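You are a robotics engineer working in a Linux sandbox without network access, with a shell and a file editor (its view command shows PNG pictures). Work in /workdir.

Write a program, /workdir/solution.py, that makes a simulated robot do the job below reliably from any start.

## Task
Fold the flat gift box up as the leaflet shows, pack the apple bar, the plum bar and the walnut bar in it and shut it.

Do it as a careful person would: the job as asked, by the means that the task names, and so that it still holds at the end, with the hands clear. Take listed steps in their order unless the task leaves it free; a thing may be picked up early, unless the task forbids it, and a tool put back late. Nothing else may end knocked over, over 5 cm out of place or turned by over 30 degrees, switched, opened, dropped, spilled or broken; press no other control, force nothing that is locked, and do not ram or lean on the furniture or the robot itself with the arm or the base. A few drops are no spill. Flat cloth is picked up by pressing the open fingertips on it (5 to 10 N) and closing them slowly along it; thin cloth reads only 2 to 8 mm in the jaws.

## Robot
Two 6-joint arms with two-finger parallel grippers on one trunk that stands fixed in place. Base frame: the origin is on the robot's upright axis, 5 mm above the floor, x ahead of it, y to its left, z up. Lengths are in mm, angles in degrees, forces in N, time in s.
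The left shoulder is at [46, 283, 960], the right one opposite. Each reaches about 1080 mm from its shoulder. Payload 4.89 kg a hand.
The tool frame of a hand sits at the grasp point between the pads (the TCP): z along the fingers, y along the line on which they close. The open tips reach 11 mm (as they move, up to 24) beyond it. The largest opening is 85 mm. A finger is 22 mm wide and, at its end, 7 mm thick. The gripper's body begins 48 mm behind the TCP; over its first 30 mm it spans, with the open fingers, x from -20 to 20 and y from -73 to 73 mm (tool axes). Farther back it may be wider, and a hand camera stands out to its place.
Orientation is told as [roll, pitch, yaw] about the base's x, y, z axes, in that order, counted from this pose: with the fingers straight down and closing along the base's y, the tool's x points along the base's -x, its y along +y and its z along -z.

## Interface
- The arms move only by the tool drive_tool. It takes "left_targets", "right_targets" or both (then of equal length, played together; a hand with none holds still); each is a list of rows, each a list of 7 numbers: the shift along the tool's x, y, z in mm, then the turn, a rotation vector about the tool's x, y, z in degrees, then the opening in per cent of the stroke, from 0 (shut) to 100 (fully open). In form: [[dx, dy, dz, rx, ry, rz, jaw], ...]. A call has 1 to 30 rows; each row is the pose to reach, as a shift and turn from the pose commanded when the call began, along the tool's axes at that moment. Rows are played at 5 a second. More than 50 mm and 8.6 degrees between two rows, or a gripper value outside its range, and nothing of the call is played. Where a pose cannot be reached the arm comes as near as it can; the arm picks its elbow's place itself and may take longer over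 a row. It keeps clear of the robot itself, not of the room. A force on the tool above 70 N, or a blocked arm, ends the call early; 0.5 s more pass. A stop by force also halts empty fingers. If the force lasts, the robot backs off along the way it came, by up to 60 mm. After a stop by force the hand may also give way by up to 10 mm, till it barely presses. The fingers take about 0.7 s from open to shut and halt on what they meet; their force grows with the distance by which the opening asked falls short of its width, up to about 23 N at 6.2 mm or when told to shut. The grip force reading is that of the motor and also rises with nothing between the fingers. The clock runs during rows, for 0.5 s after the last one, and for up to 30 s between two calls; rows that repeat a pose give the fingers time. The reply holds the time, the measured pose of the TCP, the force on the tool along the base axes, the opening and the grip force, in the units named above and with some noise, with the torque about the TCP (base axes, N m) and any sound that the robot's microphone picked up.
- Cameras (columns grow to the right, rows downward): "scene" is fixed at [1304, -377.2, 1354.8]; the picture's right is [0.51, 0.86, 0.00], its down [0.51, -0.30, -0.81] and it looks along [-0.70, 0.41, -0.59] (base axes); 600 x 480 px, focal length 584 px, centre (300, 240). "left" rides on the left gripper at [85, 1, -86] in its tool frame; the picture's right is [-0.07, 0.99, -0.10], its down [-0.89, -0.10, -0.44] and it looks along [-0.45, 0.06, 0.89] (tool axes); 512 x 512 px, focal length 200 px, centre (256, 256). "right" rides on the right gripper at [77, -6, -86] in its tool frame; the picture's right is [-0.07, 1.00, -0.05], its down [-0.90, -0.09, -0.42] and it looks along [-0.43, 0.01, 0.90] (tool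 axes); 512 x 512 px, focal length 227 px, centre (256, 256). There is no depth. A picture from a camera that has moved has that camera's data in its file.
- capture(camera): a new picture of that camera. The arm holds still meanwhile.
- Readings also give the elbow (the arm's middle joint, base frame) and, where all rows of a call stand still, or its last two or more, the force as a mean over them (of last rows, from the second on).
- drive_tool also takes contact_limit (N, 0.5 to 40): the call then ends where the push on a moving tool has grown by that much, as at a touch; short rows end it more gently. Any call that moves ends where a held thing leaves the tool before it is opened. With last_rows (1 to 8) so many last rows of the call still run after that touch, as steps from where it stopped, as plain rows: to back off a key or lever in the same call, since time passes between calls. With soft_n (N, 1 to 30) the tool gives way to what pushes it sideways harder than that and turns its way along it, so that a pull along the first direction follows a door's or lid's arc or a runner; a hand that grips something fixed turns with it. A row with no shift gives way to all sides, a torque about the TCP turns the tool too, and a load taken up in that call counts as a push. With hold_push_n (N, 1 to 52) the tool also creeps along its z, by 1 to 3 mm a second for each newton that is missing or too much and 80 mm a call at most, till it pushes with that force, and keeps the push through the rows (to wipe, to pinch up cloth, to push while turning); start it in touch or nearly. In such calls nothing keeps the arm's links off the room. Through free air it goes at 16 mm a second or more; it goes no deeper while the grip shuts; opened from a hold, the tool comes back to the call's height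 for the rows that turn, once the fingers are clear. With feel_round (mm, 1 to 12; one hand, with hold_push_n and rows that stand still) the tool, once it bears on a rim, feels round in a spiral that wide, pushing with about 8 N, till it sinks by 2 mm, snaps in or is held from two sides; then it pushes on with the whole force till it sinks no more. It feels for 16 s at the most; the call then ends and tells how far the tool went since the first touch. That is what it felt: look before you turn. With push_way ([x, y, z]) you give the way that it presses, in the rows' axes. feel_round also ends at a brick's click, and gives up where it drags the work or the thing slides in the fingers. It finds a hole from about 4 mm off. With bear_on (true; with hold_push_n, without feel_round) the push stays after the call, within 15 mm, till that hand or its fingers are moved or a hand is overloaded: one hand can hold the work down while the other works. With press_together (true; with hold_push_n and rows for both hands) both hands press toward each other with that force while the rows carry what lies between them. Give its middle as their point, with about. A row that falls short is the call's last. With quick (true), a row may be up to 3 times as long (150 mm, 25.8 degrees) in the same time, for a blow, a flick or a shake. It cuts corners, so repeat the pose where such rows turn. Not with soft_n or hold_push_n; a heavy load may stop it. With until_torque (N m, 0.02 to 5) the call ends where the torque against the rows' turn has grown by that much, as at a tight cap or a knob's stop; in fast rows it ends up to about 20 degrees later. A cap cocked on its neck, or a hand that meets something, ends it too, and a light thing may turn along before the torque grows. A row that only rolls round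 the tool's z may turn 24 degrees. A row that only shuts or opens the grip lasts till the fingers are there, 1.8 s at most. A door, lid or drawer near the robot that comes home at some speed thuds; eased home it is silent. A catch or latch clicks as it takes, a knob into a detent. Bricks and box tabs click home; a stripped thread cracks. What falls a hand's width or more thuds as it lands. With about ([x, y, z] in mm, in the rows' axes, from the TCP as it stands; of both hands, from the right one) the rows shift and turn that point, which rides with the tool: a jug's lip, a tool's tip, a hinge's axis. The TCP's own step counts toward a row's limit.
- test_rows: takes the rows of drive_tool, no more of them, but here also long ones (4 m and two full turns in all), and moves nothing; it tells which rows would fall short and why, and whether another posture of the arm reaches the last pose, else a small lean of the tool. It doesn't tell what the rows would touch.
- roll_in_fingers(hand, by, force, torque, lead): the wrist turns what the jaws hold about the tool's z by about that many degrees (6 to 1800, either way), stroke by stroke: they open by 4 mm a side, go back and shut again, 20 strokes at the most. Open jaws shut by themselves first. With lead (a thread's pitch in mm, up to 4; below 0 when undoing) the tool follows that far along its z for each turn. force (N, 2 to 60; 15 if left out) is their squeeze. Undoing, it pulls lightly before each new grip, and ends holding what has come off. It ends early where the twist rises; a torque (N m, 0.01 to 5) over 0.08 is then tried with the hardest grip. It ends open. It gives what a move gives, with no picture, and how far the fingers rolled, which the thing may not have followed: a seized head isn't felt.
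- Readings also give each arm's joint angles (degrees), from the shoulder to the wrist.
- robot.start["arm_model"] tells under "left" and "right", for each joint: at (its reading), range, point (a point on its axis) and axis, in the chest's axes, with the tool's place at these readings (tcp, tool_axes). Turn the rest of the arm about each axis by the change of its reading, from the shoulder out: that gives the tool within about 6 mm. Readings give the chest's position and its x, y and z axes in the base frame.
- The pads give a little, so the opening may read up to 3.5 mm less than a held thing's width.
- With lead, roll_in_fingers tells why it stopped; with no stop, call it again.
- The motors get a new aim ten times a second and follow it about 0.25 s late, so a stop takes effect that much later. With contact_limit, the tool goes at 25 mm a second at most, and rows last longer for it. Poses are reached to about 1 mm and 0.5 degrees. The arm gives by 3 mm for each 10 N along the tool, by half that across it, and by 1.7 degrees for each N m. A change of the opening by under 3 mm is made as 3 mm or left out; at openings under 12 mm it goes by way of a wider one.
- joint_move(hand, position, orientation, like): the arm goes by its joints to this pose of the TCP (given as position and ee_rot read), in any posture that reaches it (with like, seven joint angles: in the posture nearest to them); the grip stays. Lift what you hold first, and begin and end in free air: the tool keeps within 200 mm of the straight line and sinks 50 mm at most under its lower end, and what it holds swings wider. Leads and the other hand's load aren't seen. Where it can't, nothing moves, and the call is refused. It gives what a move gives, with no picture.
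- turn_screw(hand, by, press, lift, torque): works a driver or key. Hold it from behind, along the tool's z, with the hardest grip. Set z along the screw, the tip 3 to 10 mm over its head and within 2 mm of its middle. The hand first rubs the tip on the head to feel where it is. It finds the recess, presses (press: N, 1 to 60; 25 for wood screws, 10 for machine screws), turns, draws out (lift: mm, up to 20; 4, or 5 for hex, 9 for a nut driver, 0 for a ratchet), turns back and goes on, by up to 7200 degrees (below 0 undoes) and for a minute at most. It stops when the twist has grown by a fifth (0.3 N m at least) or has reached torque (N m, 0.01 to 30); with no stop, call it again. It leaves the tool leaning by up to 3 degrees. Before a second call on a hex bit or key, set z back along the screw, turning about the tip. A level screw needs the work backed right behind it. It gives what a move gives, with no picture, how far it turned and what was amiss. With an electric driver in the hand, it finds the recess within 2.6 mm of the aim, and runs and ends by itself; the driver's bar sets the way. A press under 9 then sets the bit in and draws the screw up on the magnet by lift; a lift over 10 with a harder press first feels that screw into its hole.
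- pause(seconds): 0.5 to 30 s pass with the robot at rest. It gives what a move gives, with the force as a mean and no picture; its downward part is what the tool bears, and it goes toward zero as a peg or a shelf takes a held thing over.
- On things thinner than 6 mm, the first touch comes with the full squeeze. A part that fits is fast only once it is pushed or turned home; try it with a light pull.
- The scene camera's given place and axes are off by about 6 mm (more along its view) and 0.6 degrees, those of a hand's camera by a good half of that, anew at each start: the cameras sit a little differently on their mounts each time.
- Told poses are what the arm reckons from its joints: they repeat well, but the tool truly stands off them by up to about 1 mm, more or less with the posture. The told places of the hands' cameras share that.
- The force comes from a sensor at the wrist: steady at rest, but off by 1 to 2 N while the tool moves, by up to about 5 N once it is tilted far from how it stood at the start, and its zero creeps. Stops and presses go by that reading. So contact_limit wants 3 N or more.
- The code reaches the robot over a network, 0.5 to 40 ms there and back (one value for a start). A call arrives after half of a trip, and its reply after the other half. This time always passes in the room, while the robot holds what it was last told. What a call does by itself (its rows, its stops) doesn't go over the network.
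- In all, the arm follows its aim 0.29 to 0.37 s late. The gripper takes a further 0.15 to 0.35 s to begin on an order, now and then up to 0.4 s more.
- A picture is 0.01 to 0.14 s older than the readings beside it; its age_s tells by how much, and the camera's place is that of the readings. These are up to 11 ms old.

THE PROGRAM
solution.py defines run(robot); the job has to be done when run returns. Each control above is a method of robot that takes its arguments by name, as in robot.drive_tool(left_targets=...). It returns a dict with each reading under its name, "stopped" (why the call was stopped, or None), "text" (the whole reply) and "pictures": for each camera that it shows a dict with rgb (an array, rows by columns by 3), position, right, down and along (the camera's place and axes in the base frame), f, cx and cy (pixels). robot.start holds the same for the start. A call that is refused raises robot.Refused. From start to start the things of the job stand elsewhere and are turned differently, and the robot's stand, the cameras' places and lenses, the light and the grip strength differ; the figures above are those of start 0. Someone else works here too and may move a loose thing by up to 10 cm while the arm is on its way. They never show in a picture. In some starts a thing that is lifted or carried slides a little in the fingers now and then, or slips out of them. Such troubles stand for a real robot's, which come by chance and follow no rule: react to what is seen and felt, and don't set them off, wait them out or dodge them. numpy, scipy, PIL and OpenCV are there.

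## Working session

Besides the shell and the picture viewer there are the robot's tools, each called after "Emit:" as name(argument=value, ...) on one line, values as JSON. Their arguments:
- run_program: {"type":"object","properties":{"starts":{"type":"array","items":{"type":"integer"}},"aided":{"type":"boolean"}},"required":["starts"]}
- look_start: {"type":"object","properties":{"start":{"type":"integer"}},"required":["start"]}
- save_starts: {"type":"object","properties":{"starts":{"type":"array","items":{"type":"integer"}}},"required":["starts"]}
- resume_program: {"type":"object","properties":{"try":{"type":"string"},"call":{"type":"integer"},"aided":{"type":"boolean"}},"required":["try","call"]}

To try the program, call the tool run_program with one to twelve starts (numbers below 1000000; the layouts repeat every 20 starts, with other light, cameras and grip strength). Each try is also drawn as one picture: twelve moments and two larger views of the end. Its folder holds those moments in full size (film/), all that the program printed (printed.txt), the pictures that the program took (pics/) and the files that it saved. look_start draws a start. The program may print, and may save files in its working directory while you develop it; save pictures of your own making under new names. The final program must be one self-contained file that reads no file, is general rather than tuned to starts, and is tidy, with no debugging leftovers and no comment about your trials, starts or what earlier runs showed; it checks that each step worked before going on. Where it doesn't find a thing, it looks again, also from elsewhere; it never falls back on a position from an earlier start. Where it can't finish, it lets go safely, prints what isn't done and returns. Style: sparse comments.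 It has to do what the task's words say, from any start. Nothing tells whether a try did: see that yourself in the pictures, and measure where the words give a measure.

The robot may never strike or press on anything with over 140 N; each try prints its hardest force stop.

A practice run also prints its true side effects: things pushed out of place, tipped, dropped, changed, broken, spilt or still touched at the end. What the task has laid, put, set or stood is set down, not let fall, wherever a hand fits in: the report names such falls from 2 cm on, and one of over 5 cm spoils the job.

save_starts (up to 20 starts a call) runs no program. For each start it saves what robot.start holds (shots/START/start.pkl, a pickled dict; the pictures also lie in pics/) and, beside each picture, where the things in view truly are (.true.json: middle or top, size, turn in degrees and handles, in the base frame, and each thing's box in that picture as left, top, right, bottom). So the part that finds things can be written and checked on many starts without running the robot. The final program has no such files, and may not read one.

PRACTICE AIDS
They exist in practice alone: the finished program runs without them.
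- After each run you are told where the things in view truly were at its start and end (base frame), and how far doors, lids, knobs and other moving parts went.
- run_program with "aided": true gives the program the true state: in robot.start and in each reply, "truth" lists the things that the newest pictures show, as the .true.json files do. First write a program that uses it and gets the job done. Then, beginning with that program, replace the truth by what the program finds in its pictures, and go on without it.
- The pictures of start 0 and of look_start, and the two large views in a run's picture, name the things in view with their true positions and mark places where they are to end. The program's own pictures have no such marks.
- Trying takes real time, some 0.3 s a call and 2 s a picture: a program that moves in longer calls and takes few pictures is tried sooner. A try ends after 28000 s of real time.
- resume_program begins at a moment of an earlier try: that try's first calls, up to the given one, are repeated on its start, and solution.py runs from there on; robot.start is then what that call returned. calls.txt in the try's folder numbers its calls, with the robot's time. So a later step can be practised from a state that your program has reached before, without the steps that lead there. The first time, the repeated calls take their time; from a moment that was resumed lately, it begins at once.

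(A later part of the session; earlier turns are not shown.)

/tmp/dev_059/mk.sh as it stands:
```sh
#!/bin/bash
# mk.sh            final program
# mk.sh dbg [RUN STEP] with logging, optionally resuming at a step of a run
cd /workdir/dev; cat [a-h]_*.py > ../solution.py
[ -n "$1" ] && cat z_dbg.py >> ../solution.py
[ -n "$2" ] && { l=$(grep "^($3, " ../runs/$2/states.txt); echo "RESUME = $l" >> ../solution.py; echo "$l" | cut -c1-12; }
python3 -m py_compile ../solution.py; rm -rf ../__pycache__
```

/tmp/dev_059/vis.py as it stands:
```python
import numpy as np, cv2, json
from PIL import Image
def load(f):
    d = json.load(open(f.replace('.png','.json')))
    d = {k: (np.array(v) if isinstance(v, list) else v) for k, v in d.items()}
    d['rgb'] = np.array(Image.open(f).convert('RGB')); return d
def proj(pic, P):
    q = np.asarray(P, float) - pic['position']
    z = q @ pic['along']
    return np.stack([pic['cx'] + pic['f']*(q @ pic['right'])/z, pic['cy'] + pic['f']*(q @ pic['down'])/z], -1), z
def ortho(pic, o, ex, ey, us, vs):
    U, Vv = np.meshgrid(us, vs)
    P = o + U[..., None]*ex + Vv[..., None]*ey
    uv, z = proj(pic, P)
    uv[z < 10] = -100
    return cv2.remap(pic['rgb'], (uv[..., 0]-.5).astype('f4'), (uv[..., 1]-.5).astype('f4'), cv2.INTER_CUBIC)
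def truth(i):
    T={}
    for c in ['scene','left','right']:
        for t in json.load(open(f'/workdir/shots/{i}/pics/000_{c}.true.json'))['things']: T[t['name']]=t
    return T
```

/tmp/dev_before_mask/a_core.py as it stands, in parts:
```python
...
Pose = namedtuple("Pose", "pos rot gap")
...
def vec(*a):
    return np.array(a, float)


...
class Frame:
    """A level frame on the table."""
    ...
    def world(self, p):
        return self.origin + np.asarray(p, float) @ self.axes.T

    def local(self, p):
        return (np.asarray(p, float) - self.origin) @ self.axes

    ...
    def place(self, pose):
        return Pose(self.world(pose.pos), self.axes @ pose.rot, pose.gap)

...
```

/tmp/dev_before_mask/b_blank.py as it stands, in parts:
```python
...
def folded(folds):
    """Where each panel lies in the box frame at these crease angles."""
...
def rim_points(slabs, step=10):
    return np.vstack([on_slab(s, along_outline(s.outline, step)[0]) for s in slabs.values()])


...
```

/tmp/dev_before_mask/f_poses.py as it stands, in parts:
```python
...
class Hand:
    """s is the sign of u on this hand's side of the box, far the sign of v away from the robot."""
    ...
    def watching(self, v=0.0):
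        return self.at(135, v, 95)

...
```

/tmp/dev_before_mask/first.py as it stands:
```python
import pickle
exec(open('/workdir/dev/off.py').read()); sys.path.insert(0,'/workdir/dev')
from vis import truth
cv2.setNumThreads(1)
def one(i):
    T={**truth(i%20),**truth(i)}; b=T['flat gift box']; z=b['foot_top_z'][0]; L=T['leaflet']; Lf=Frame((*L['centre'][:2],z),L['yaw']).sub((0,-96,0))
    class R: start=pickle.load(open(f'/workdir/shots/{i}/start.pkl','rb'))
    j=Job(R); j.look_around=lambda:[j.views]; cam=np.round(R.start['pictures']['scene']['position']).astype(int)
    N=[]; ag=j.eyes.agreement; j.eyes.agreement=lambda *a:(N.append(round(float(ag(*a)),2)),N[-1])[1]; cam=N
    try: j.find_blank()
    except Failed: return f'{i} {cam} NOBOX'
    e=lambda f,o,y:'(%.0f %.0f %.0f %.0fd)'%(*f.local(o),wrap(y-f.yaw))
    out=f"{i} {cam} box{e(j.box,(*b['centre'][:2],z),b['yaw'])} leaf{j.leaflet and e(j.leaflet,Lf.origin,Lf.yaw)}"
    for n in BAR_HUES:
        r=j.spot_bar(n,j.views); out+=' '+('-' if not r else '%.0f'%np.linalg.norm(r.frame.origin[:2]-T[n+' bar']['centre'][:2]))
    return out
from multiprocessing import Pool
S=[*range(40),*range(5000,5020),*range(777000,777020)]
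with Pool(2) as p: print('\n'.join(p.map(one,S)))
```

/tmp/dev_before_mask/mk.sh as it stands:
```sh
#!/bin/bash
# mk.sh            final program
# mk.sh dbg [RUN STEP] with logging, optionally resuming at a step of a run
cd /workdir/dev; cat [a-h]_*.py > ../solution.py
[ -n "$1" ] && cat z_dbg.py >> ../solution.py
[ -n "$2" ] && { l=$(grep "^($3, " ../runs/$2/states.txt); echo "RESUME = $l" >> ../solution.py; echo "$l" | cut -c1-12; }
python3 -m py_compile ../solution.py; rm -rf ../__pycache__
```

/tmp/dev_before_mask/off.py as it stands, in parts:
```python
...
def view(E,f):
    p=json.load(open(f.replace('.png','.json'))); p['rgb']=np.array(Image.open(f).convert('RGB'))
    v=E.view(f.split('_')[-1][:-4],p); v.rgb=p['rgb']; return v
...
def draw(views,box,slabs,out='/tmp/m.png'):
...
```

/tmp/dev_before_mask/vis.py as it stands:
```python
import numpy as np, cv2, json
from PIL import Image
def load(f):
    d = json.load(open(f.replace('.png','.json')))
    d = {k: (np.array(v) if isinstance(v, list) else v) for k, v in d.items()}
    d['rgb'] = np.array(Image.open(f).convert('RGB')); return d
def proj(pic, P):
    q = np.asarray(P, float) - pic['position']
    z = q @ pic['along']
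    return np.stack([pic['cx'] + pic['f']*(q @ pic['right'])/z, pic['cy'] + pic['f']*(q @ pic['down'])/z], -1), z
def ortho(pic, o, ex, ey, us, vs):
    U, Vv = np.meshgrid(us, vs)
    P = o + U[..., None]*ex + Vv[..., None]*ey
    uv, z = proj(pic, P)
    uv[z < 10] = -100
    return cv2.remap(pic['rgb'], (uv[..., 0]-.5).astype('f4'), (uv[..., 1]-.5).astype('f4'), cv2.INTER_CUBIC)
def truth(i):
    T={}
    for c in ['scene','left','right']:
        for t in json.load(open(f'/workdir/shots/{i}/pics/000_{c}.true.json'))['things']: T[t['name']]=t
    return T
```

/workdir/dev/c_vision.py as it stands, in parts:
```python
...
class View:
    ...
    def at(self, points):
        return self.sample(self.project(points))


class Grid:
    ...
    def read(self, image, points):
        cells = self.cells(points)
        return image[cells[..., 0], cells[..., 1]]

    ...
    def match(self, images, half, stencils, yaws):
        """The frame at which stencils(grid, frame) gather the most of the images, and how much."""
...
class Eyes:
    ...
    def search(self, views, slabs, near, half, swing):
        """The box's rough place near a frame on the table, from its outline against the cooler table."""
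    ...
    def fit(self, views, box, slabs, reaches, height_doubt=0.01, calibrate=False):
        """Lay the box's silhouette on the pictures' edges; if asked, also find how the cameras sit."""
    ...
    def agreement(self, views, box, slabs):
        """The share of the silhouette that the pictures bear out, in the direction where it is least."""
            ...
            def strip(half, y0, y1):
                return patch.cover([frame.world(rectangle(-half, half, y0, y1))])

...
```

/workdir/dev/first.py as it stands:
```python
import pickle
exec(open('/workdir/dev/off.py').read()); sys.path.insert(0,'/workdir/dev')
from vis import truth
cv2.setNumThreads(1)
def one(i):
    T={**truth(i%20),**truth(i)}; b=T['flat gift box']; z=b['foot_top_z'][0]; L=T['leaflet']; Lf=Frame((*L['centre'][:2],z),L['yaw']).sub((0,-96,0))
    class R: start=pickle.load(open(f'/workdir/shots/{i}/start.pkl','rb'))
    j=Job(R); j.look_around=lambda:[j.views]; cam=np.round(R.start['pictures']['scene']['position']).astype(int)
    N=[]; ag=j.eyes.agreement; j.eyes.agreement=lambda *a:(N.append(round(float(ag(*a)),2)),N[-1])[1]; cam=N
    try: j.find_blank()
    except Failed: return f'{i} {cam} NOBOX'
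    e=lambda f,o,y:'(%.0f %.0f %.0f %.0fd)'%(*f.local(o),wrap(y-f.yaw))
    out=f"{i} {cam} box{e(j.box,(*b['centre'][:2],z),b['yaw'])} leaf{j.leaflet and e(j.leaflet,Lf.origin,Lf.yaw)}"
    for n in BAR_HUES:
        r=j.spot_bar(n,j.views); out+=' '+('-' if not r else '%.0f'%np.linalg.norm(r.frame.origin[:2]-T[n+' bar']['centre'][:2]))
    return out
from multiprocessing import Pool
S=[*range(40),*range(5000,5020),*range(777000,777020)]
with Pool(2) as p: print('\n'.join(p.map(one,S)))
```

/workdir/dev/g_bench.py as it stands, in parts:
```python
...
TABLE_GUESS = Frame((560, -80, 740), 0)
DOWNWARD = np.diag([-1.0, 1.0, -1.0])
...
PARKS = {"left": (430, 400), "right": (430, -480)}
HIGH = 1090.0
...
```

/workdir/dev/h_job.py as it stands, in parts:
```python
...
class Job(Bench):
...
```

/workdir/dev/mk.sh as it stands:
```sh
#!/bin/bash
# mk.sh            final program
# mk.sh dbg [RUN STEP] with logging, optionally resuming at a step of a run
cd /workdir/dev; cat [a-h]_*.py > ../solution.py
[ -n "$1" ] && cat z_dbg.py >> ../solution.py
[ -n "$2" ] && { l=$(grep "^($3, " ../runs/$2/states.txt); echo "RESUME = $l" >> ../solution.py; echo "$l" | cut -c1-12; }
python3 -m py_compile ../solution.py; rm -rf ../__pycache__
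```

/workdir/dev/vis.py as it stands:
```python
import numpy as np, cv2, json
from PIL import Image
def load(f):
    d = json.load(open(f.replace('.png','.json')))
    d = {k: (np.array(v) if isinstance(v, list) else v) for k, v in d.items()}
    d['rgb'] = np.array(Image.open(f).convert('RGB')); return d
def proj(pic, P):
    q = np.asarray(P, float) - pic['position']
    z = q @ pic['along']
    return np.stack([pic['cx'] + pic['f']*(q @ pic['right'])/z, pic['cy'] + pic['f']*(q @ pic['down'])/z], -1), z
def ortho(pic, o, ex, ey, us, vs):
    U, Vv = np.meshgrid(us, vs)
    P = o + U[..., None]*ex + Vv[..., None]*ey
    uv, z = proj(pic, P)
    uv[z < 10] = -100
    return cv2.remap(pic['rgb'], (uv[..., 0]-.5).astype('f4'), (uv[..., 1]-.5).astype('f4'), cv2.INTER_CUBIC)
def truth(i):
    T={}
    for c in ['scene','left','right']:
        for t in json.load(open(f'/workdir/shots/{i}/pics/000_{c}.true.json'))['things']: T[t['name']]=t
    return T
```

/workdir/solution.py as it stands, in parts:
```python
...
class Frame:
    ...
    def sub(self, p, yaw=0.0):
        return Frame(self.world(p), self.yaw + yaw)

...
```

```bash
cd /workdir; python3 dev/mock.py 11 15 18 14 2>&1 | cut -c1-250; grep -n "self.travel(hand, BOX.pose\|self.park_both" dev/g_bench.py; grep -l LEAF runs/0[5-7]*/log.txt
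```

```text
11 survey 132 left row 0 18 ball 33 3.0 [-476.   49.  266.] [ -1. 129. 258.]
18 survey 132 left row 0 19 ball 33 -13.0 [-415.  -74.  252.] [-122.  139.  244.]
11 0s (0 20 0 l) 0s (0 0 0 l) 2s (-40 -40 30 r) r0/0 r0/0 r-12/0 3s (0 40 -40 r) survey:lL=3
15 0s (160 -40 0 l) 0s (0 0 0 l) 3s (0 0 0 l) r0/0 r0/0 4s (0 0 10 l) survey:lL=0 pry:lR=13 attempt:lR=10 fold_up:lR=12 hold:lR=12
18 0s (0 -20 0 l) 0s (0 0 0 l) 2s (0 0 10 r) r0/0 r0/0 r0/0 4s (0 0 0 r) survey:lL=-13
14 0s (0 0 0 l) 2s (-80 20 10 r) r0/0 r0/0 r0/0 2s (0 0 0 r) survey:lL=12
96:            self.park_both()
132:                    self.travel(hand, BOX.pose((hand.s * u, hand.far * v, w), -UP, camera), 0)
137:                self.park_both()
169:            self.park_both()
```

Emit:
save_starts(starts=[410000,410001,410002,410003,410004,410005,410006,410007,410008,410009,410010,410011,410012,410013,410014,410015,410016,410017,410018,410019])

```text
shots/410000: start.pkl, pics/000_scene.true.json, pics/000_right.true.json, pics/000_left.true.json
shots/410001: start.pkl, pics/000_scene.true.json, pics/000_right.true.json, pics/000_left.true.json
shots/410002: start.pkl, pics/000_scene.true.json, pics/000_right.true.json, pics/000_left.true.json
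shots/410003: start.pkl, pics/000_scene.true.json, pics/000_right.true.json, pics/000_left.true.json
shots/410004: start.pkl, pics/000_scene.true.json, pics/000_right.true.json, pics/000_left.true.json
shots/410005: start.pkl, pics/000_scene.true.json, pics/000_right.true.json, pics/000_left.true.json
shots/410006: start.pkl, pics/000_scene.true.json, pics/000_right.true.json, pics/000_left.true.json
shots/410007: start.pkl, pics/000_scene.true.json, pics/000_right.true.json, pics/000_left.true.json
shots/410008: start.pkl, pics/000_scene.true.json, pics/000_right.true.json, pics/000_left.true.json
shots/410009: start.pkl, pics/000_scene.true.json, pics/000_right.true.json, pics/000_left.true.json
shots/410010: start.pkl, pics/000_scene.true.json, pics/000_right.true.json, pics/000_left.true.json
shots/410011: start.pkl, pics/000_scene.true.json, pics/000_right.true.json, pics/000_left.true.json
shots/410012: start.pkl, pics/000_scene.true.json, pics/000_right.true.json, pics/000_left.true.json
shots/410013: start.pkl, pics/000_scene.true.json, pics/000_right.true.json, pics/000_left.true.json
shots/410014: start.pkl, pics/000_scene.true.json, pics/000_right.true.json, pics/000_left.true.json
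shots/410015: start.pkl, pics/000_scene.true.json, pics/000_right.true.json, pics/000_left.true.json
shots/410016: start.pkl, pics/000_scene.true.json, pics/000_right.true.json, pics/000_left.true.json
shots/410017: start.pkl, pics/000_scene.true.json, pics/000_right.true.json, pics/000_left.true.json
shots/410018: start.pkl, pics/000_scene.true.json, pics/000_right.true.json, pics/000_left.true.json
shots/410019: start.pkl, pics/000_scene.true.json, pics/000_right.true.json, pics/000_left.true.json
```

Emit:
save_starts(starts=[520,521,522,523,524,525,526,527,528,529,530,531,532,533,534,535,536,537,538,539])

```text
shots/520: start.pkl, pics/000_scene.true.json, pics/000_right.true.json, pics/000_left.true.json
shots/521: start.pkl, pics/000_scene.true.json, pics/000_right.true.json, pics/000_left.true.json
shots/522: start.pkl, pics/000_scene.true.json, pics/000_right.true.json, pics/000_left.true.json
shots/523: start.pkl, pics/000_scene.true.json, pics/000_right.true.json, pics/000_left.true.json
shots/524: start.pkl, pics/000_scene.true.json, pics/000_right.true.json, pics/000_left.true.json
shots/525: start.pkl, pics/000_scene.true.json, pics/000_right.true.json, pics/000_left.true.json
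shots/526: start.pkl, pics/000_scene.true.json, pics/000_right.true.json, pics/000_left.true.json
shots/527: start.pkl, pics/000_scene.true.json, pics/000_right.true.json, pics/000_left.true.json
shots/528: start.pkl, pics/000_scene.true.json, pics/000_right.true.json, pics/000_left.true.json
shots/529: start.pkl, pics/000_scene.true.json, pics/000_right.true.json, pics/000_left.true.json
shots/530: start.pkl, pics/000_scene.true.json, pics/000_right.true.json, pics/000_left.true.json
shots/531: start.pkl, pics/000_scene.true.json, pics/000_right.true.json, pics/000_left.true.json
shots/532: start.pkl, pics/000_scene.true.json, pics/000_right.true.json, pics/000_left.true.json
shots/533: start.pkl, pics/000_scene.true.json, pics/000_right.true.json, pics/000_left.true.json
shots/534: start.pkl, pics/000_scene.true.json, pics/000_right.true.json, pics/000_left.true.json
shots/535: start.pkl, pics/000_scene.true.json, pics/000_right.true.json, pics/000_left.true.json
shots/536: start.pkl, pics/000_scene.true.json, pics/000_right.true.json, pics/000_left.true.json
shots/537: start.pkl, pics/000_scene.true.json, pics/000_right.true.json, pics/000_left.true.json
shots/538: start.pkl, pics/000_scene.true.json, pics/000_right.true.json, pics/000_left.true.json
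shots/539: start.pkl, pics/000_scene.true.json, pics/000_right.true.json, pics/000_left.true.json
```

Emit:
save_starts(starts=[540,541,542,543,544,545,546,547,548,549,550,551,552,553,554,555,556,557,558,559])

```text
shots/540: start.pkl, pics/000_scene.true.json, pics/000_right.true.json, pics/000_left.true.json
shots/541: start.pkl, pics/000_scene.true.json, pics/000_right.true.json, pics/000_left.true.json
shots/542: start.pkl, pics/000_scene.true.json, pics/000_right.true.json, pics/000_left.true.json
shots/543: start.pkl, pics/000_scene.true.json, pics/000_right.true.json, pics/000_left.true.json
shots/544: start.pkl, pics/000_scene.true.json, pics/000_right.true.json, pics/000_left.true.json
shots/545: start.pkl, pics/000_scene.true.json, pics/000_right.true.json, pics/000_left.true.json
shots/546: start.pkl, pics/000_scene.true.json, pics/000_right.true.json, pics/000_left.true.json
shots/547: start.pkl, pics/000_scene.true.json, pics/000_right.true.json, pics/000_left.true.json
shots/548: start.pkl, pics/000_scene.true.json, pics/000_right.true.json, pics/000_left.true.json
shots/549: start.pkl, pics/000_scene.true.json, pics/000_right.true.json, pics/000_left.true.json
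shots/550: start.pkl, pics/000_scene.true.json, pics/000_right.true.json, pics/000_left.true.json
shots/551: start.pkl, pics/000_scene.true.json, pics/000_right.true.json, pics/000_left.true.json
shots/552: start.pkl, pics/000_scene.true.json, pics/000_right.true.json, pics/000_left.true.json
shots/553: start.pkl, pics/000_scene.true.json, pics/000_right.true.json, pics/000_left.true.json
shots/554: start.pkl, pics/000_scene.true.json, pics/000_right.true.json, pics/000_left.true.json
shots/555: start.pkl, pics/000_scene.true.json, pics/000_right.true.json, pics/000_left.true.json
shots/556: start.pkl, pics/000_scene.true.json, pics/000_right.true.json, pics/000_left.true.json
shots/557: start.pkl, pics/000_scene.true.json, pics/000_right.true.json, pics/000_left.true.json
shots/558: start.pkl, pics/000_scene.true.json, pics/000_right.true.json, pics/000_left.true.json
shots/559: start.pkl, pics/000_scene.true.json, pics/000_right.true.json, pics/000_left.true.json
```

Emit:
save_starts(starts=[560,561,562,563,564,565,566,567,568,569,570,571,572,573,574,575,576,577,578,579])

```text
shots/560: start.pkl, pics/000_scene.true.json, pics/000_right.true.json, pics/000_left.true.json
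shots/561: start.pkl, pics/000_scene.true.json, pics/000_right.true.json, pics/000_left.true.json
shots/562: start.pkl, pics/000_scene.true.json, pics/000_right.true.json, pics/000_left.true.json
shots/563: start.pkl, pics/000_scene.true.json, pics/000_right.true.json, pics/000_left.true.json
shots/564: start.pkl, pics/000_scene.true.json, pics/000_right.true.json, pics/000_left.true.json
shots/565: start.pkl, pics/000_scene.true.json, pics/000_right.true.json, pics/000_left.true.json
shots/566: start.pkl, pics/000_scene.true.json, pics/000_right.true.json, pics/000_left.true.json
shots/567: start.pkl, pics/000_scene.true.json, pics/000_right.true.json, pics/000_left.true.json
shots/568: start.pkl, pics/000_scene.true.json, pics/000_right.true.json, pics/000_left.true.json
shots/569: start.pkl, pics/000_scene.true.json, pics/000_right.true.json, pics/000_left.true.json
shots/570: start.pkl, pics/000_scene.true.json, pics/000_right.true.json, pics/000_left.true.json
shots/571: start.pkl, pics/000_scene.true.json, pics/000_right.true.json, pics/000_left.true.json
shots/572: start.pkl, pics/000_scene.true.json, pics/000_right.true.json, pics/000_left.true.json
shots/573: start.pkl, pics/000_scene.true.json, pics/000_right.true.json, pics/000_left.true.json
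shots/574: start.pkl, pics/000_scene.true.json, pics/000_right.true.json, pics/000_left.true.json
shots/575: start.pkl, pics/000_scene.true.json, pics/000_right.true.json, pics/000_left.true.json
shots/576: start.pkl, pics/000_scene.true.json, pics/000_right.true.json, pics/000_left.true.json
shots/577: start.pkl, pics/000_scene.true.json, pics/000_right.true.json, pics/000_left.true.json
shots/578: start.pkl, pics/000_scene.true.json, pics/000_right.true.json, pics/000_left.true.json
shots/579: start.pkl, pics/000_scene.true.json, pics/000_right.true.json, pics/000_left.true.json
```

```bash
cd /workdir; cat > dev/blocked.py <<'EOF'
import pickle
exec(open('/workdir/dev/off.py').read()); sys.path.insert(0,'/workdir/dev')
from vis import truth
S=sorted(int(os.path.basename(d)) for d in glob.glob('/workdir/shots/*') if os.path.basename(d).isdigit())
o=[]
for i in S:
    class R: start=pickle.load(open(f'/workdir/shots/{i}/start.pkl','rb'))
    b=truth(i%20)['flat gift box']; box=Frame((*b['centre'][:2],b['foot_top_z'][0]),b['yaw'])
    j=Job(R); pts=box.world(rim_points(folded({}))); h=lambda:np.isnan(j.view('scene',R.start['pictures']['scene']).at(pts)).mean()
    h0=h(); j.arms.measured=lambda n:box.place(Hand(n,box).watching()); h1=h()
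    j.arms.measured=lambda n:Pose(vec(*PARKS[n],HIGH),DOWNWARD,0); o.append((round(h1,2),round(h0,2),round(h(),2),i,np.round(R.start['pictures']['scene']['position'])))
for r in sorted(o,key=lambda r:-max(r[:3]))[:14]: print(*r)
EOF
python3 dev/blocked.py; sed -i 's/^S=.*/S=[*range(520,580),*range(410000,410020)]/' dev/first.py; python3 dev/first.py > /tmp/first2.txt; python3 - <<'EOF'
import re
L=open('/tmp/first2.txt').read().strip().split('\n'); print(len(L))
for l in L:
    m=re.match(r'\d+ \[([\d.]+)\] box\((.*?)d\) leaf\((.*?)d\) (\d+) (\d+) (\d+)',l)
    if not m or float(m[1])<.7 or max(abs(float(x)) for x in m[2].split())>9 or max(abs(float(x)) for x in m[3].split())>15 or max(map(int,m.groups()[3:]))>13: print(l)
EOF
```

```text
0.57 0.0 0.0 5003 [  51. -177. 1582.]
0.53 0.0 0.08 545 [  32. -617. 1409.]
0.5 0.0 0.0 27 [ 130. -216. 1558.]
0.49 0.0 0.0 777003 [-128.  -39. 1873.]
0.41 0.0 0.0 777002 [ 911. -580. 1565.]
0.29 0.0 0.0 570 [1184. -309. 1566.]
0.07 0.28 0.0 558 [ 997. -527. 1542.]
0.28 0.0 0.0 410002 [ 968. -472. 1598.]
0.1 0.27 0.0 15 [1032. -323. 1489.]
0.27 0.0 0.0 544 [1027. -676. 1579.]
0.07 0.26 0.0 523 [ 932. -452. 1566.]
0.24 0.0 0.0 410006 [ 994. -608. 1432.]
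0.23 0.0 0.0 1 [1139. -222. 1563.]
0.23 0.0 0.0 522 [1104. -604. 1452.]
80
527 [0.54, 0.88] box(1 2 -2 -0d) leaf(3 -2 -2 1d) 2 7 4
531 [0.74] box(-5 8 -3 0d) leaf(3 8 -3 0d) 12 9 14
537 [0.67] box(2 5 -3 0d) leaf(3 -1 -3 0d) 1 3 3
547 [0.86] box(-2 5 -3 -0d) leaf(17 1 -3 1d) 10 7 5
557 [0.62] box(2 5 -8 -0d) leaf(3 -2 -8 0d) 3 6 4
```

```bash
cd /workdir; cat > /tmp/d.py <<'EOF'
import pickle
exec(open('/workdir/dev/off.py').read()); sys.path.insert(0,'/workdir/dev')
from vis import truth
i=527
class R: start=pickle.load(open(f'/workdir/shots/{i}/start.pkl','rb'))
j=Job(R); E=j.eyes; flat=folded({}); b=truth(i)['flat gift box']; print(b['centre'],b['yaw'])
for v in j.views: v.rgb=np.array(R.start['pictures'][v.camera]['rgb'])
for half in (680,460):
    box=E.search(j.views,flat,TABLE_GUESS,half,180); print(half,box.origin,box.yaw)
box=E.fit(j.views,box,flat,(25,12,5),height_doubt=10,calibrate=True); print(box.origin,box.yaw,[round(E.agreement([v],box,flat),2) for v in j.views],E.errors)
draw(j.views,box,flat)
EOF
python3 /tmp/d.py
```

```text
[564.0, -34.0, 741.0] -103.0
680 [560. -35. 740.] -102.0
460 [560. -35. 740.] -102.0
[562.68 -32.68 739.97] -102.75789276926493 [np.float64(0.01), np.float64(0.86), np.float64(0.8)] {'scene': array([ 2.3 , -3.09,  8.85, -0.23,  0.79,  0.15]), 'left': array([ 1.65, -0.63,  1.94, -0.1 ,  0.16,  0.13]), 'right': array([-2.56,  1.9 , -2.01, -0.1 ,  0.06,  0.1 ])}
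```

View /tmp/m.png

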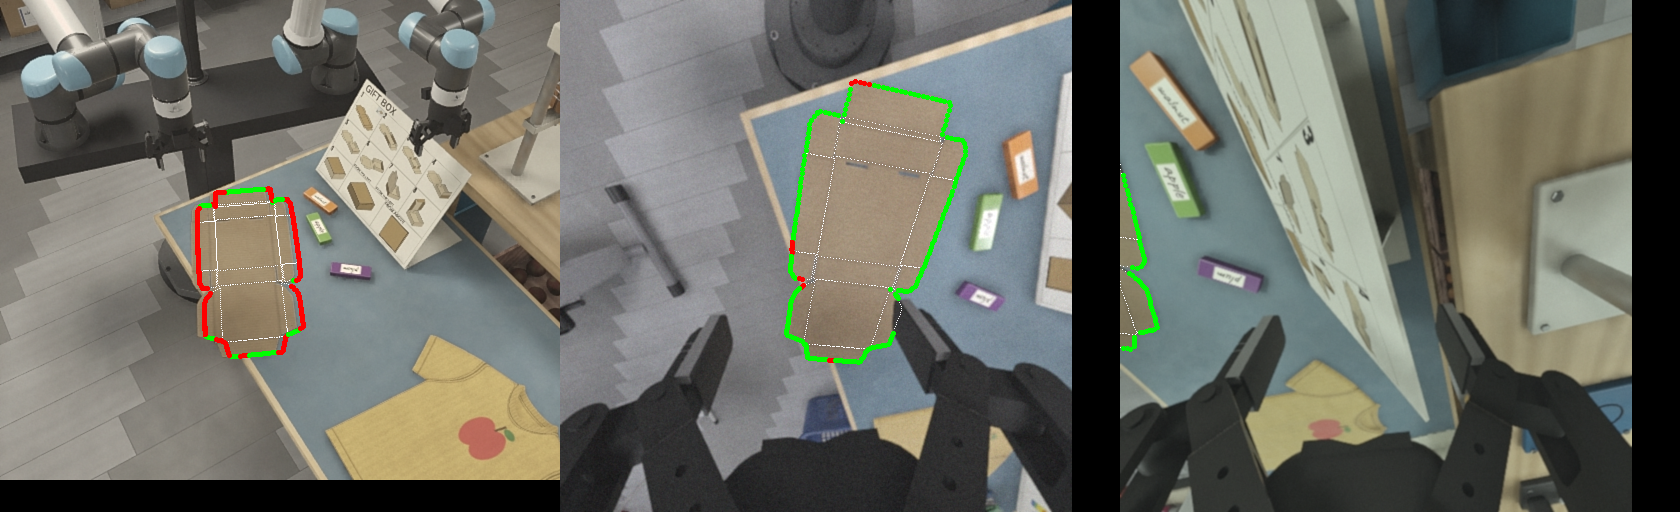

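```bash
cd /workdir; cat > /tmp/e.py <<'EOF'
import pickle
exec(open('/workdir/dev/off.py').read()); sys.path.insert(0,'/workdir/dev')
from vis import truth
cv2.setNumThreads(1)
OPT=[(25,12,5),(25,25,12,5),(35,25,12,5),(40,25,18,10,5)]
def one(i):
    class R: start=pickle.load(open(f'/workdir/shots/{i}/start.pkl','rb'))
    j=Job(R); E=j.eyes; flat=folded({}); b={**truth(i%20),**truth(i)}['flat gift box']
    b0=E.search(j.views,flat,TABLE_GUESS,460,180); o=[]
    for r in OPT:
        E.errors={c:np.zeros(6) for c in E.errors}
        box=E.fit(j.views,b0,flat,r,height_doubt=10,calibrate=True)
        o.append([E.agreement(j.views,box,flat),E.agreement([v for v in j.views if v.camera=='scene'],box,flat),np.linalg.norm(box.local((*b['centre'][:2],b['foot_top_z'][0])))])
    return o
S=sorted(int(os.path.basename(d)) for d in glob.glob('/workdir/shots/*') if os.path.basename(d).isdigit())
from multiprocessing import Pool
with Pool(2) as p: A=np.array(p.map(one,S))
for k,r in enumerate(OPT):
    print(r,'all',np.sort(A[:,k,0])[:5],'scene',[(S[i],round(A[i,k,1],2)) for i in np.argsort(A[:,k,1])[:6]],'err',A[:,k,2].mean().round(2),np.sort(A[:,k,2])[-3:])
EOF
python3 /tmp/e.py
```

```text
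Still running in the background as job /tmp/bash_jobs.1000/cbe69b1e8edf (pid 21096).
```

```bash
cat /tmp/bash_jobs.1000/cbe69b1e8edf/stdout | sed 's/np.float64//g'; cat /tmp/bash_jobs.1000/cbe69b1e8edf/stderr
```

```text
(25, 12, 5) all [0.54 0.62 0.66 0.67 0.67] scene [(527, (0.01)), (11, (0.49)), (8, (0.58)), (777011, (0.59)), (571, (0.62)), (410011, (0.62))] err 4.16 [ 9.84 10.32 11.18]
(25, 25, 12, 5) all [0.62 0.66 0.67 0.68 0.69] scene [(11, (0.5)), (8, (0.58)), (777011, (0.59)), (571, (0.62)), (410011, (0.62)), (410017, (0.63))] err 4.17 [ 9.92 10.32 11.15]
(35, 25, 12, 5) all [0.62 0.66 0.67 0.68 0.69] scene [(11, (0.5)), (8, (0.58)), (777011, (0.59)), (571, (0.62)), (410011, (0.62)), (410017, (0.63))] err 4.17 [ 9.93 10.32 11.14]
(40, 25, 18, 10, 5) all [0.63 0.66 0.66 0.68 0.69] scene [(11, (0.5)), (8, (0.57)), (777011, (0.59)), (571, (0.62)), (537, (0.62)), (410011, (0.62))] err 4.17 [ 9.88 10.31 11.32]
```

```bash
cd /workdir; python3 -c "
import sys; sys.path.insert(0,'dev'); from sub import sub
sub('g_bench.py','(25, 12, 5), height_doubt=10','(35, 25, 12, 5), height_doubt=10')"; rm -rf dev/__pycache__; dev/mk.sh; diff /tmp/solution_071.py solution.py; md5sum solution.py
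```

```text
236a237,243
>     def hide(self, balls, radii):
>         """Blank out the part of the picture that these balls cover."""
>         rays = self.rays(np.mgrid[:self.tones.shape[1], :self.tones.shape[0]].T + 0.5)
>         rays /= np.linalg.norm(rays, axis=-1, keepdims=True)
>         for centre, radius in zip(balls - self.eye, radii):
>             self.tones[rays @ centre > np.sqrt(max(centre @ centre - radius ** 2, 0))] = np.nan
> 
238c245
<         """Tones at these pixels; NaN outside the picture."""
---
>         """Tones at these pixels; NaN where hidden or outside the picture."""
294a302,305
> def percentile(values, rank):
>     return np.nanpercentile(np.r_[values.ravel(), 0], rank)
> 
> 
325c336
<     bright = np.nanpercentile(np.r_[inner[:, len(steps) // 2, LIGHT], 0], 80)
---
>     bright = percentile(inner[:, len(steps) // 2, LIGHT], 80)
357,358c368,369
<             warm = np.where(tones[..., LIGHT] > np.percentile(view.tones[..., LIGHT], 75) - 0.6, tones[..., WARM], np.nan)
<             warm -= np.nanpercentile(np.r_[warm.ravel(), 0], 15)
---
>             warm = np.where(tones[..., LIGHT] > percentile(view.tones[..., LIGHT], 75) - 0.6, tones[..., WARM], np.nan)
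>             warm -= percentile(warm, 15)
843c854
<         self.views = [self.eyes.view(*item) for item in robot.start["pictures"].items()]
---
>         self.views = [self.view(*item) for item in robot.start["pictures"].items()]
899a911,922
>     def park_both(self):
>         for name in PARKS:
>             self.park(name)
> 
>     def view(self, camera, picture=None):
>         """A camera's picture; the arms may stand right before the scene camera, and are blanked out there."""
>         view = self.eyes.view(camera, picture)
>         for name in PARKS if camera == "scene" else ():
>             arm = posture(name, *self.arms.measured(name)[:2])
>             view.hide(arm.balls[arm.radii > 40], arm.radii[arm.radii > 40] + 10)
>         return view
> 
901c924
<         self.views = [self.eyes.view(c) for c in cameras or ("left", "right", "scene")]
---
>         self.views = [self.view(c) for c in cameras or ("left", "right", "scene")]
908,909c931
<             for name in PARKS:
<                 self.park(name)
---
>             self.park_both()
925c947
<             box = self.eyes.fit(views, box, flat, (25, 12, 5), height_doubt=10, calibrate=True)
---
>             box = self.eyes.fit(views, box, flat, (35, 25, 12, 5), height_doubt=10, calibrate=True)
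948a971,973
>             if np.isnan(self.views[-1].at(self.box.world(rim_points(flat)))).mean() > 0.4:
>                 self.park_both()
>                 sets[-1].append(self.view("scene"))
979,980c1004
<             for name in PARKS:
<                 self.park(name)
---
>             self.park_both()
1439,1440c1463
<         for name in PARKS:
<             self.park(name)
---
>         self.park_both()
b9a04e2f414212aff540ebceb371adfb  solution.py
```

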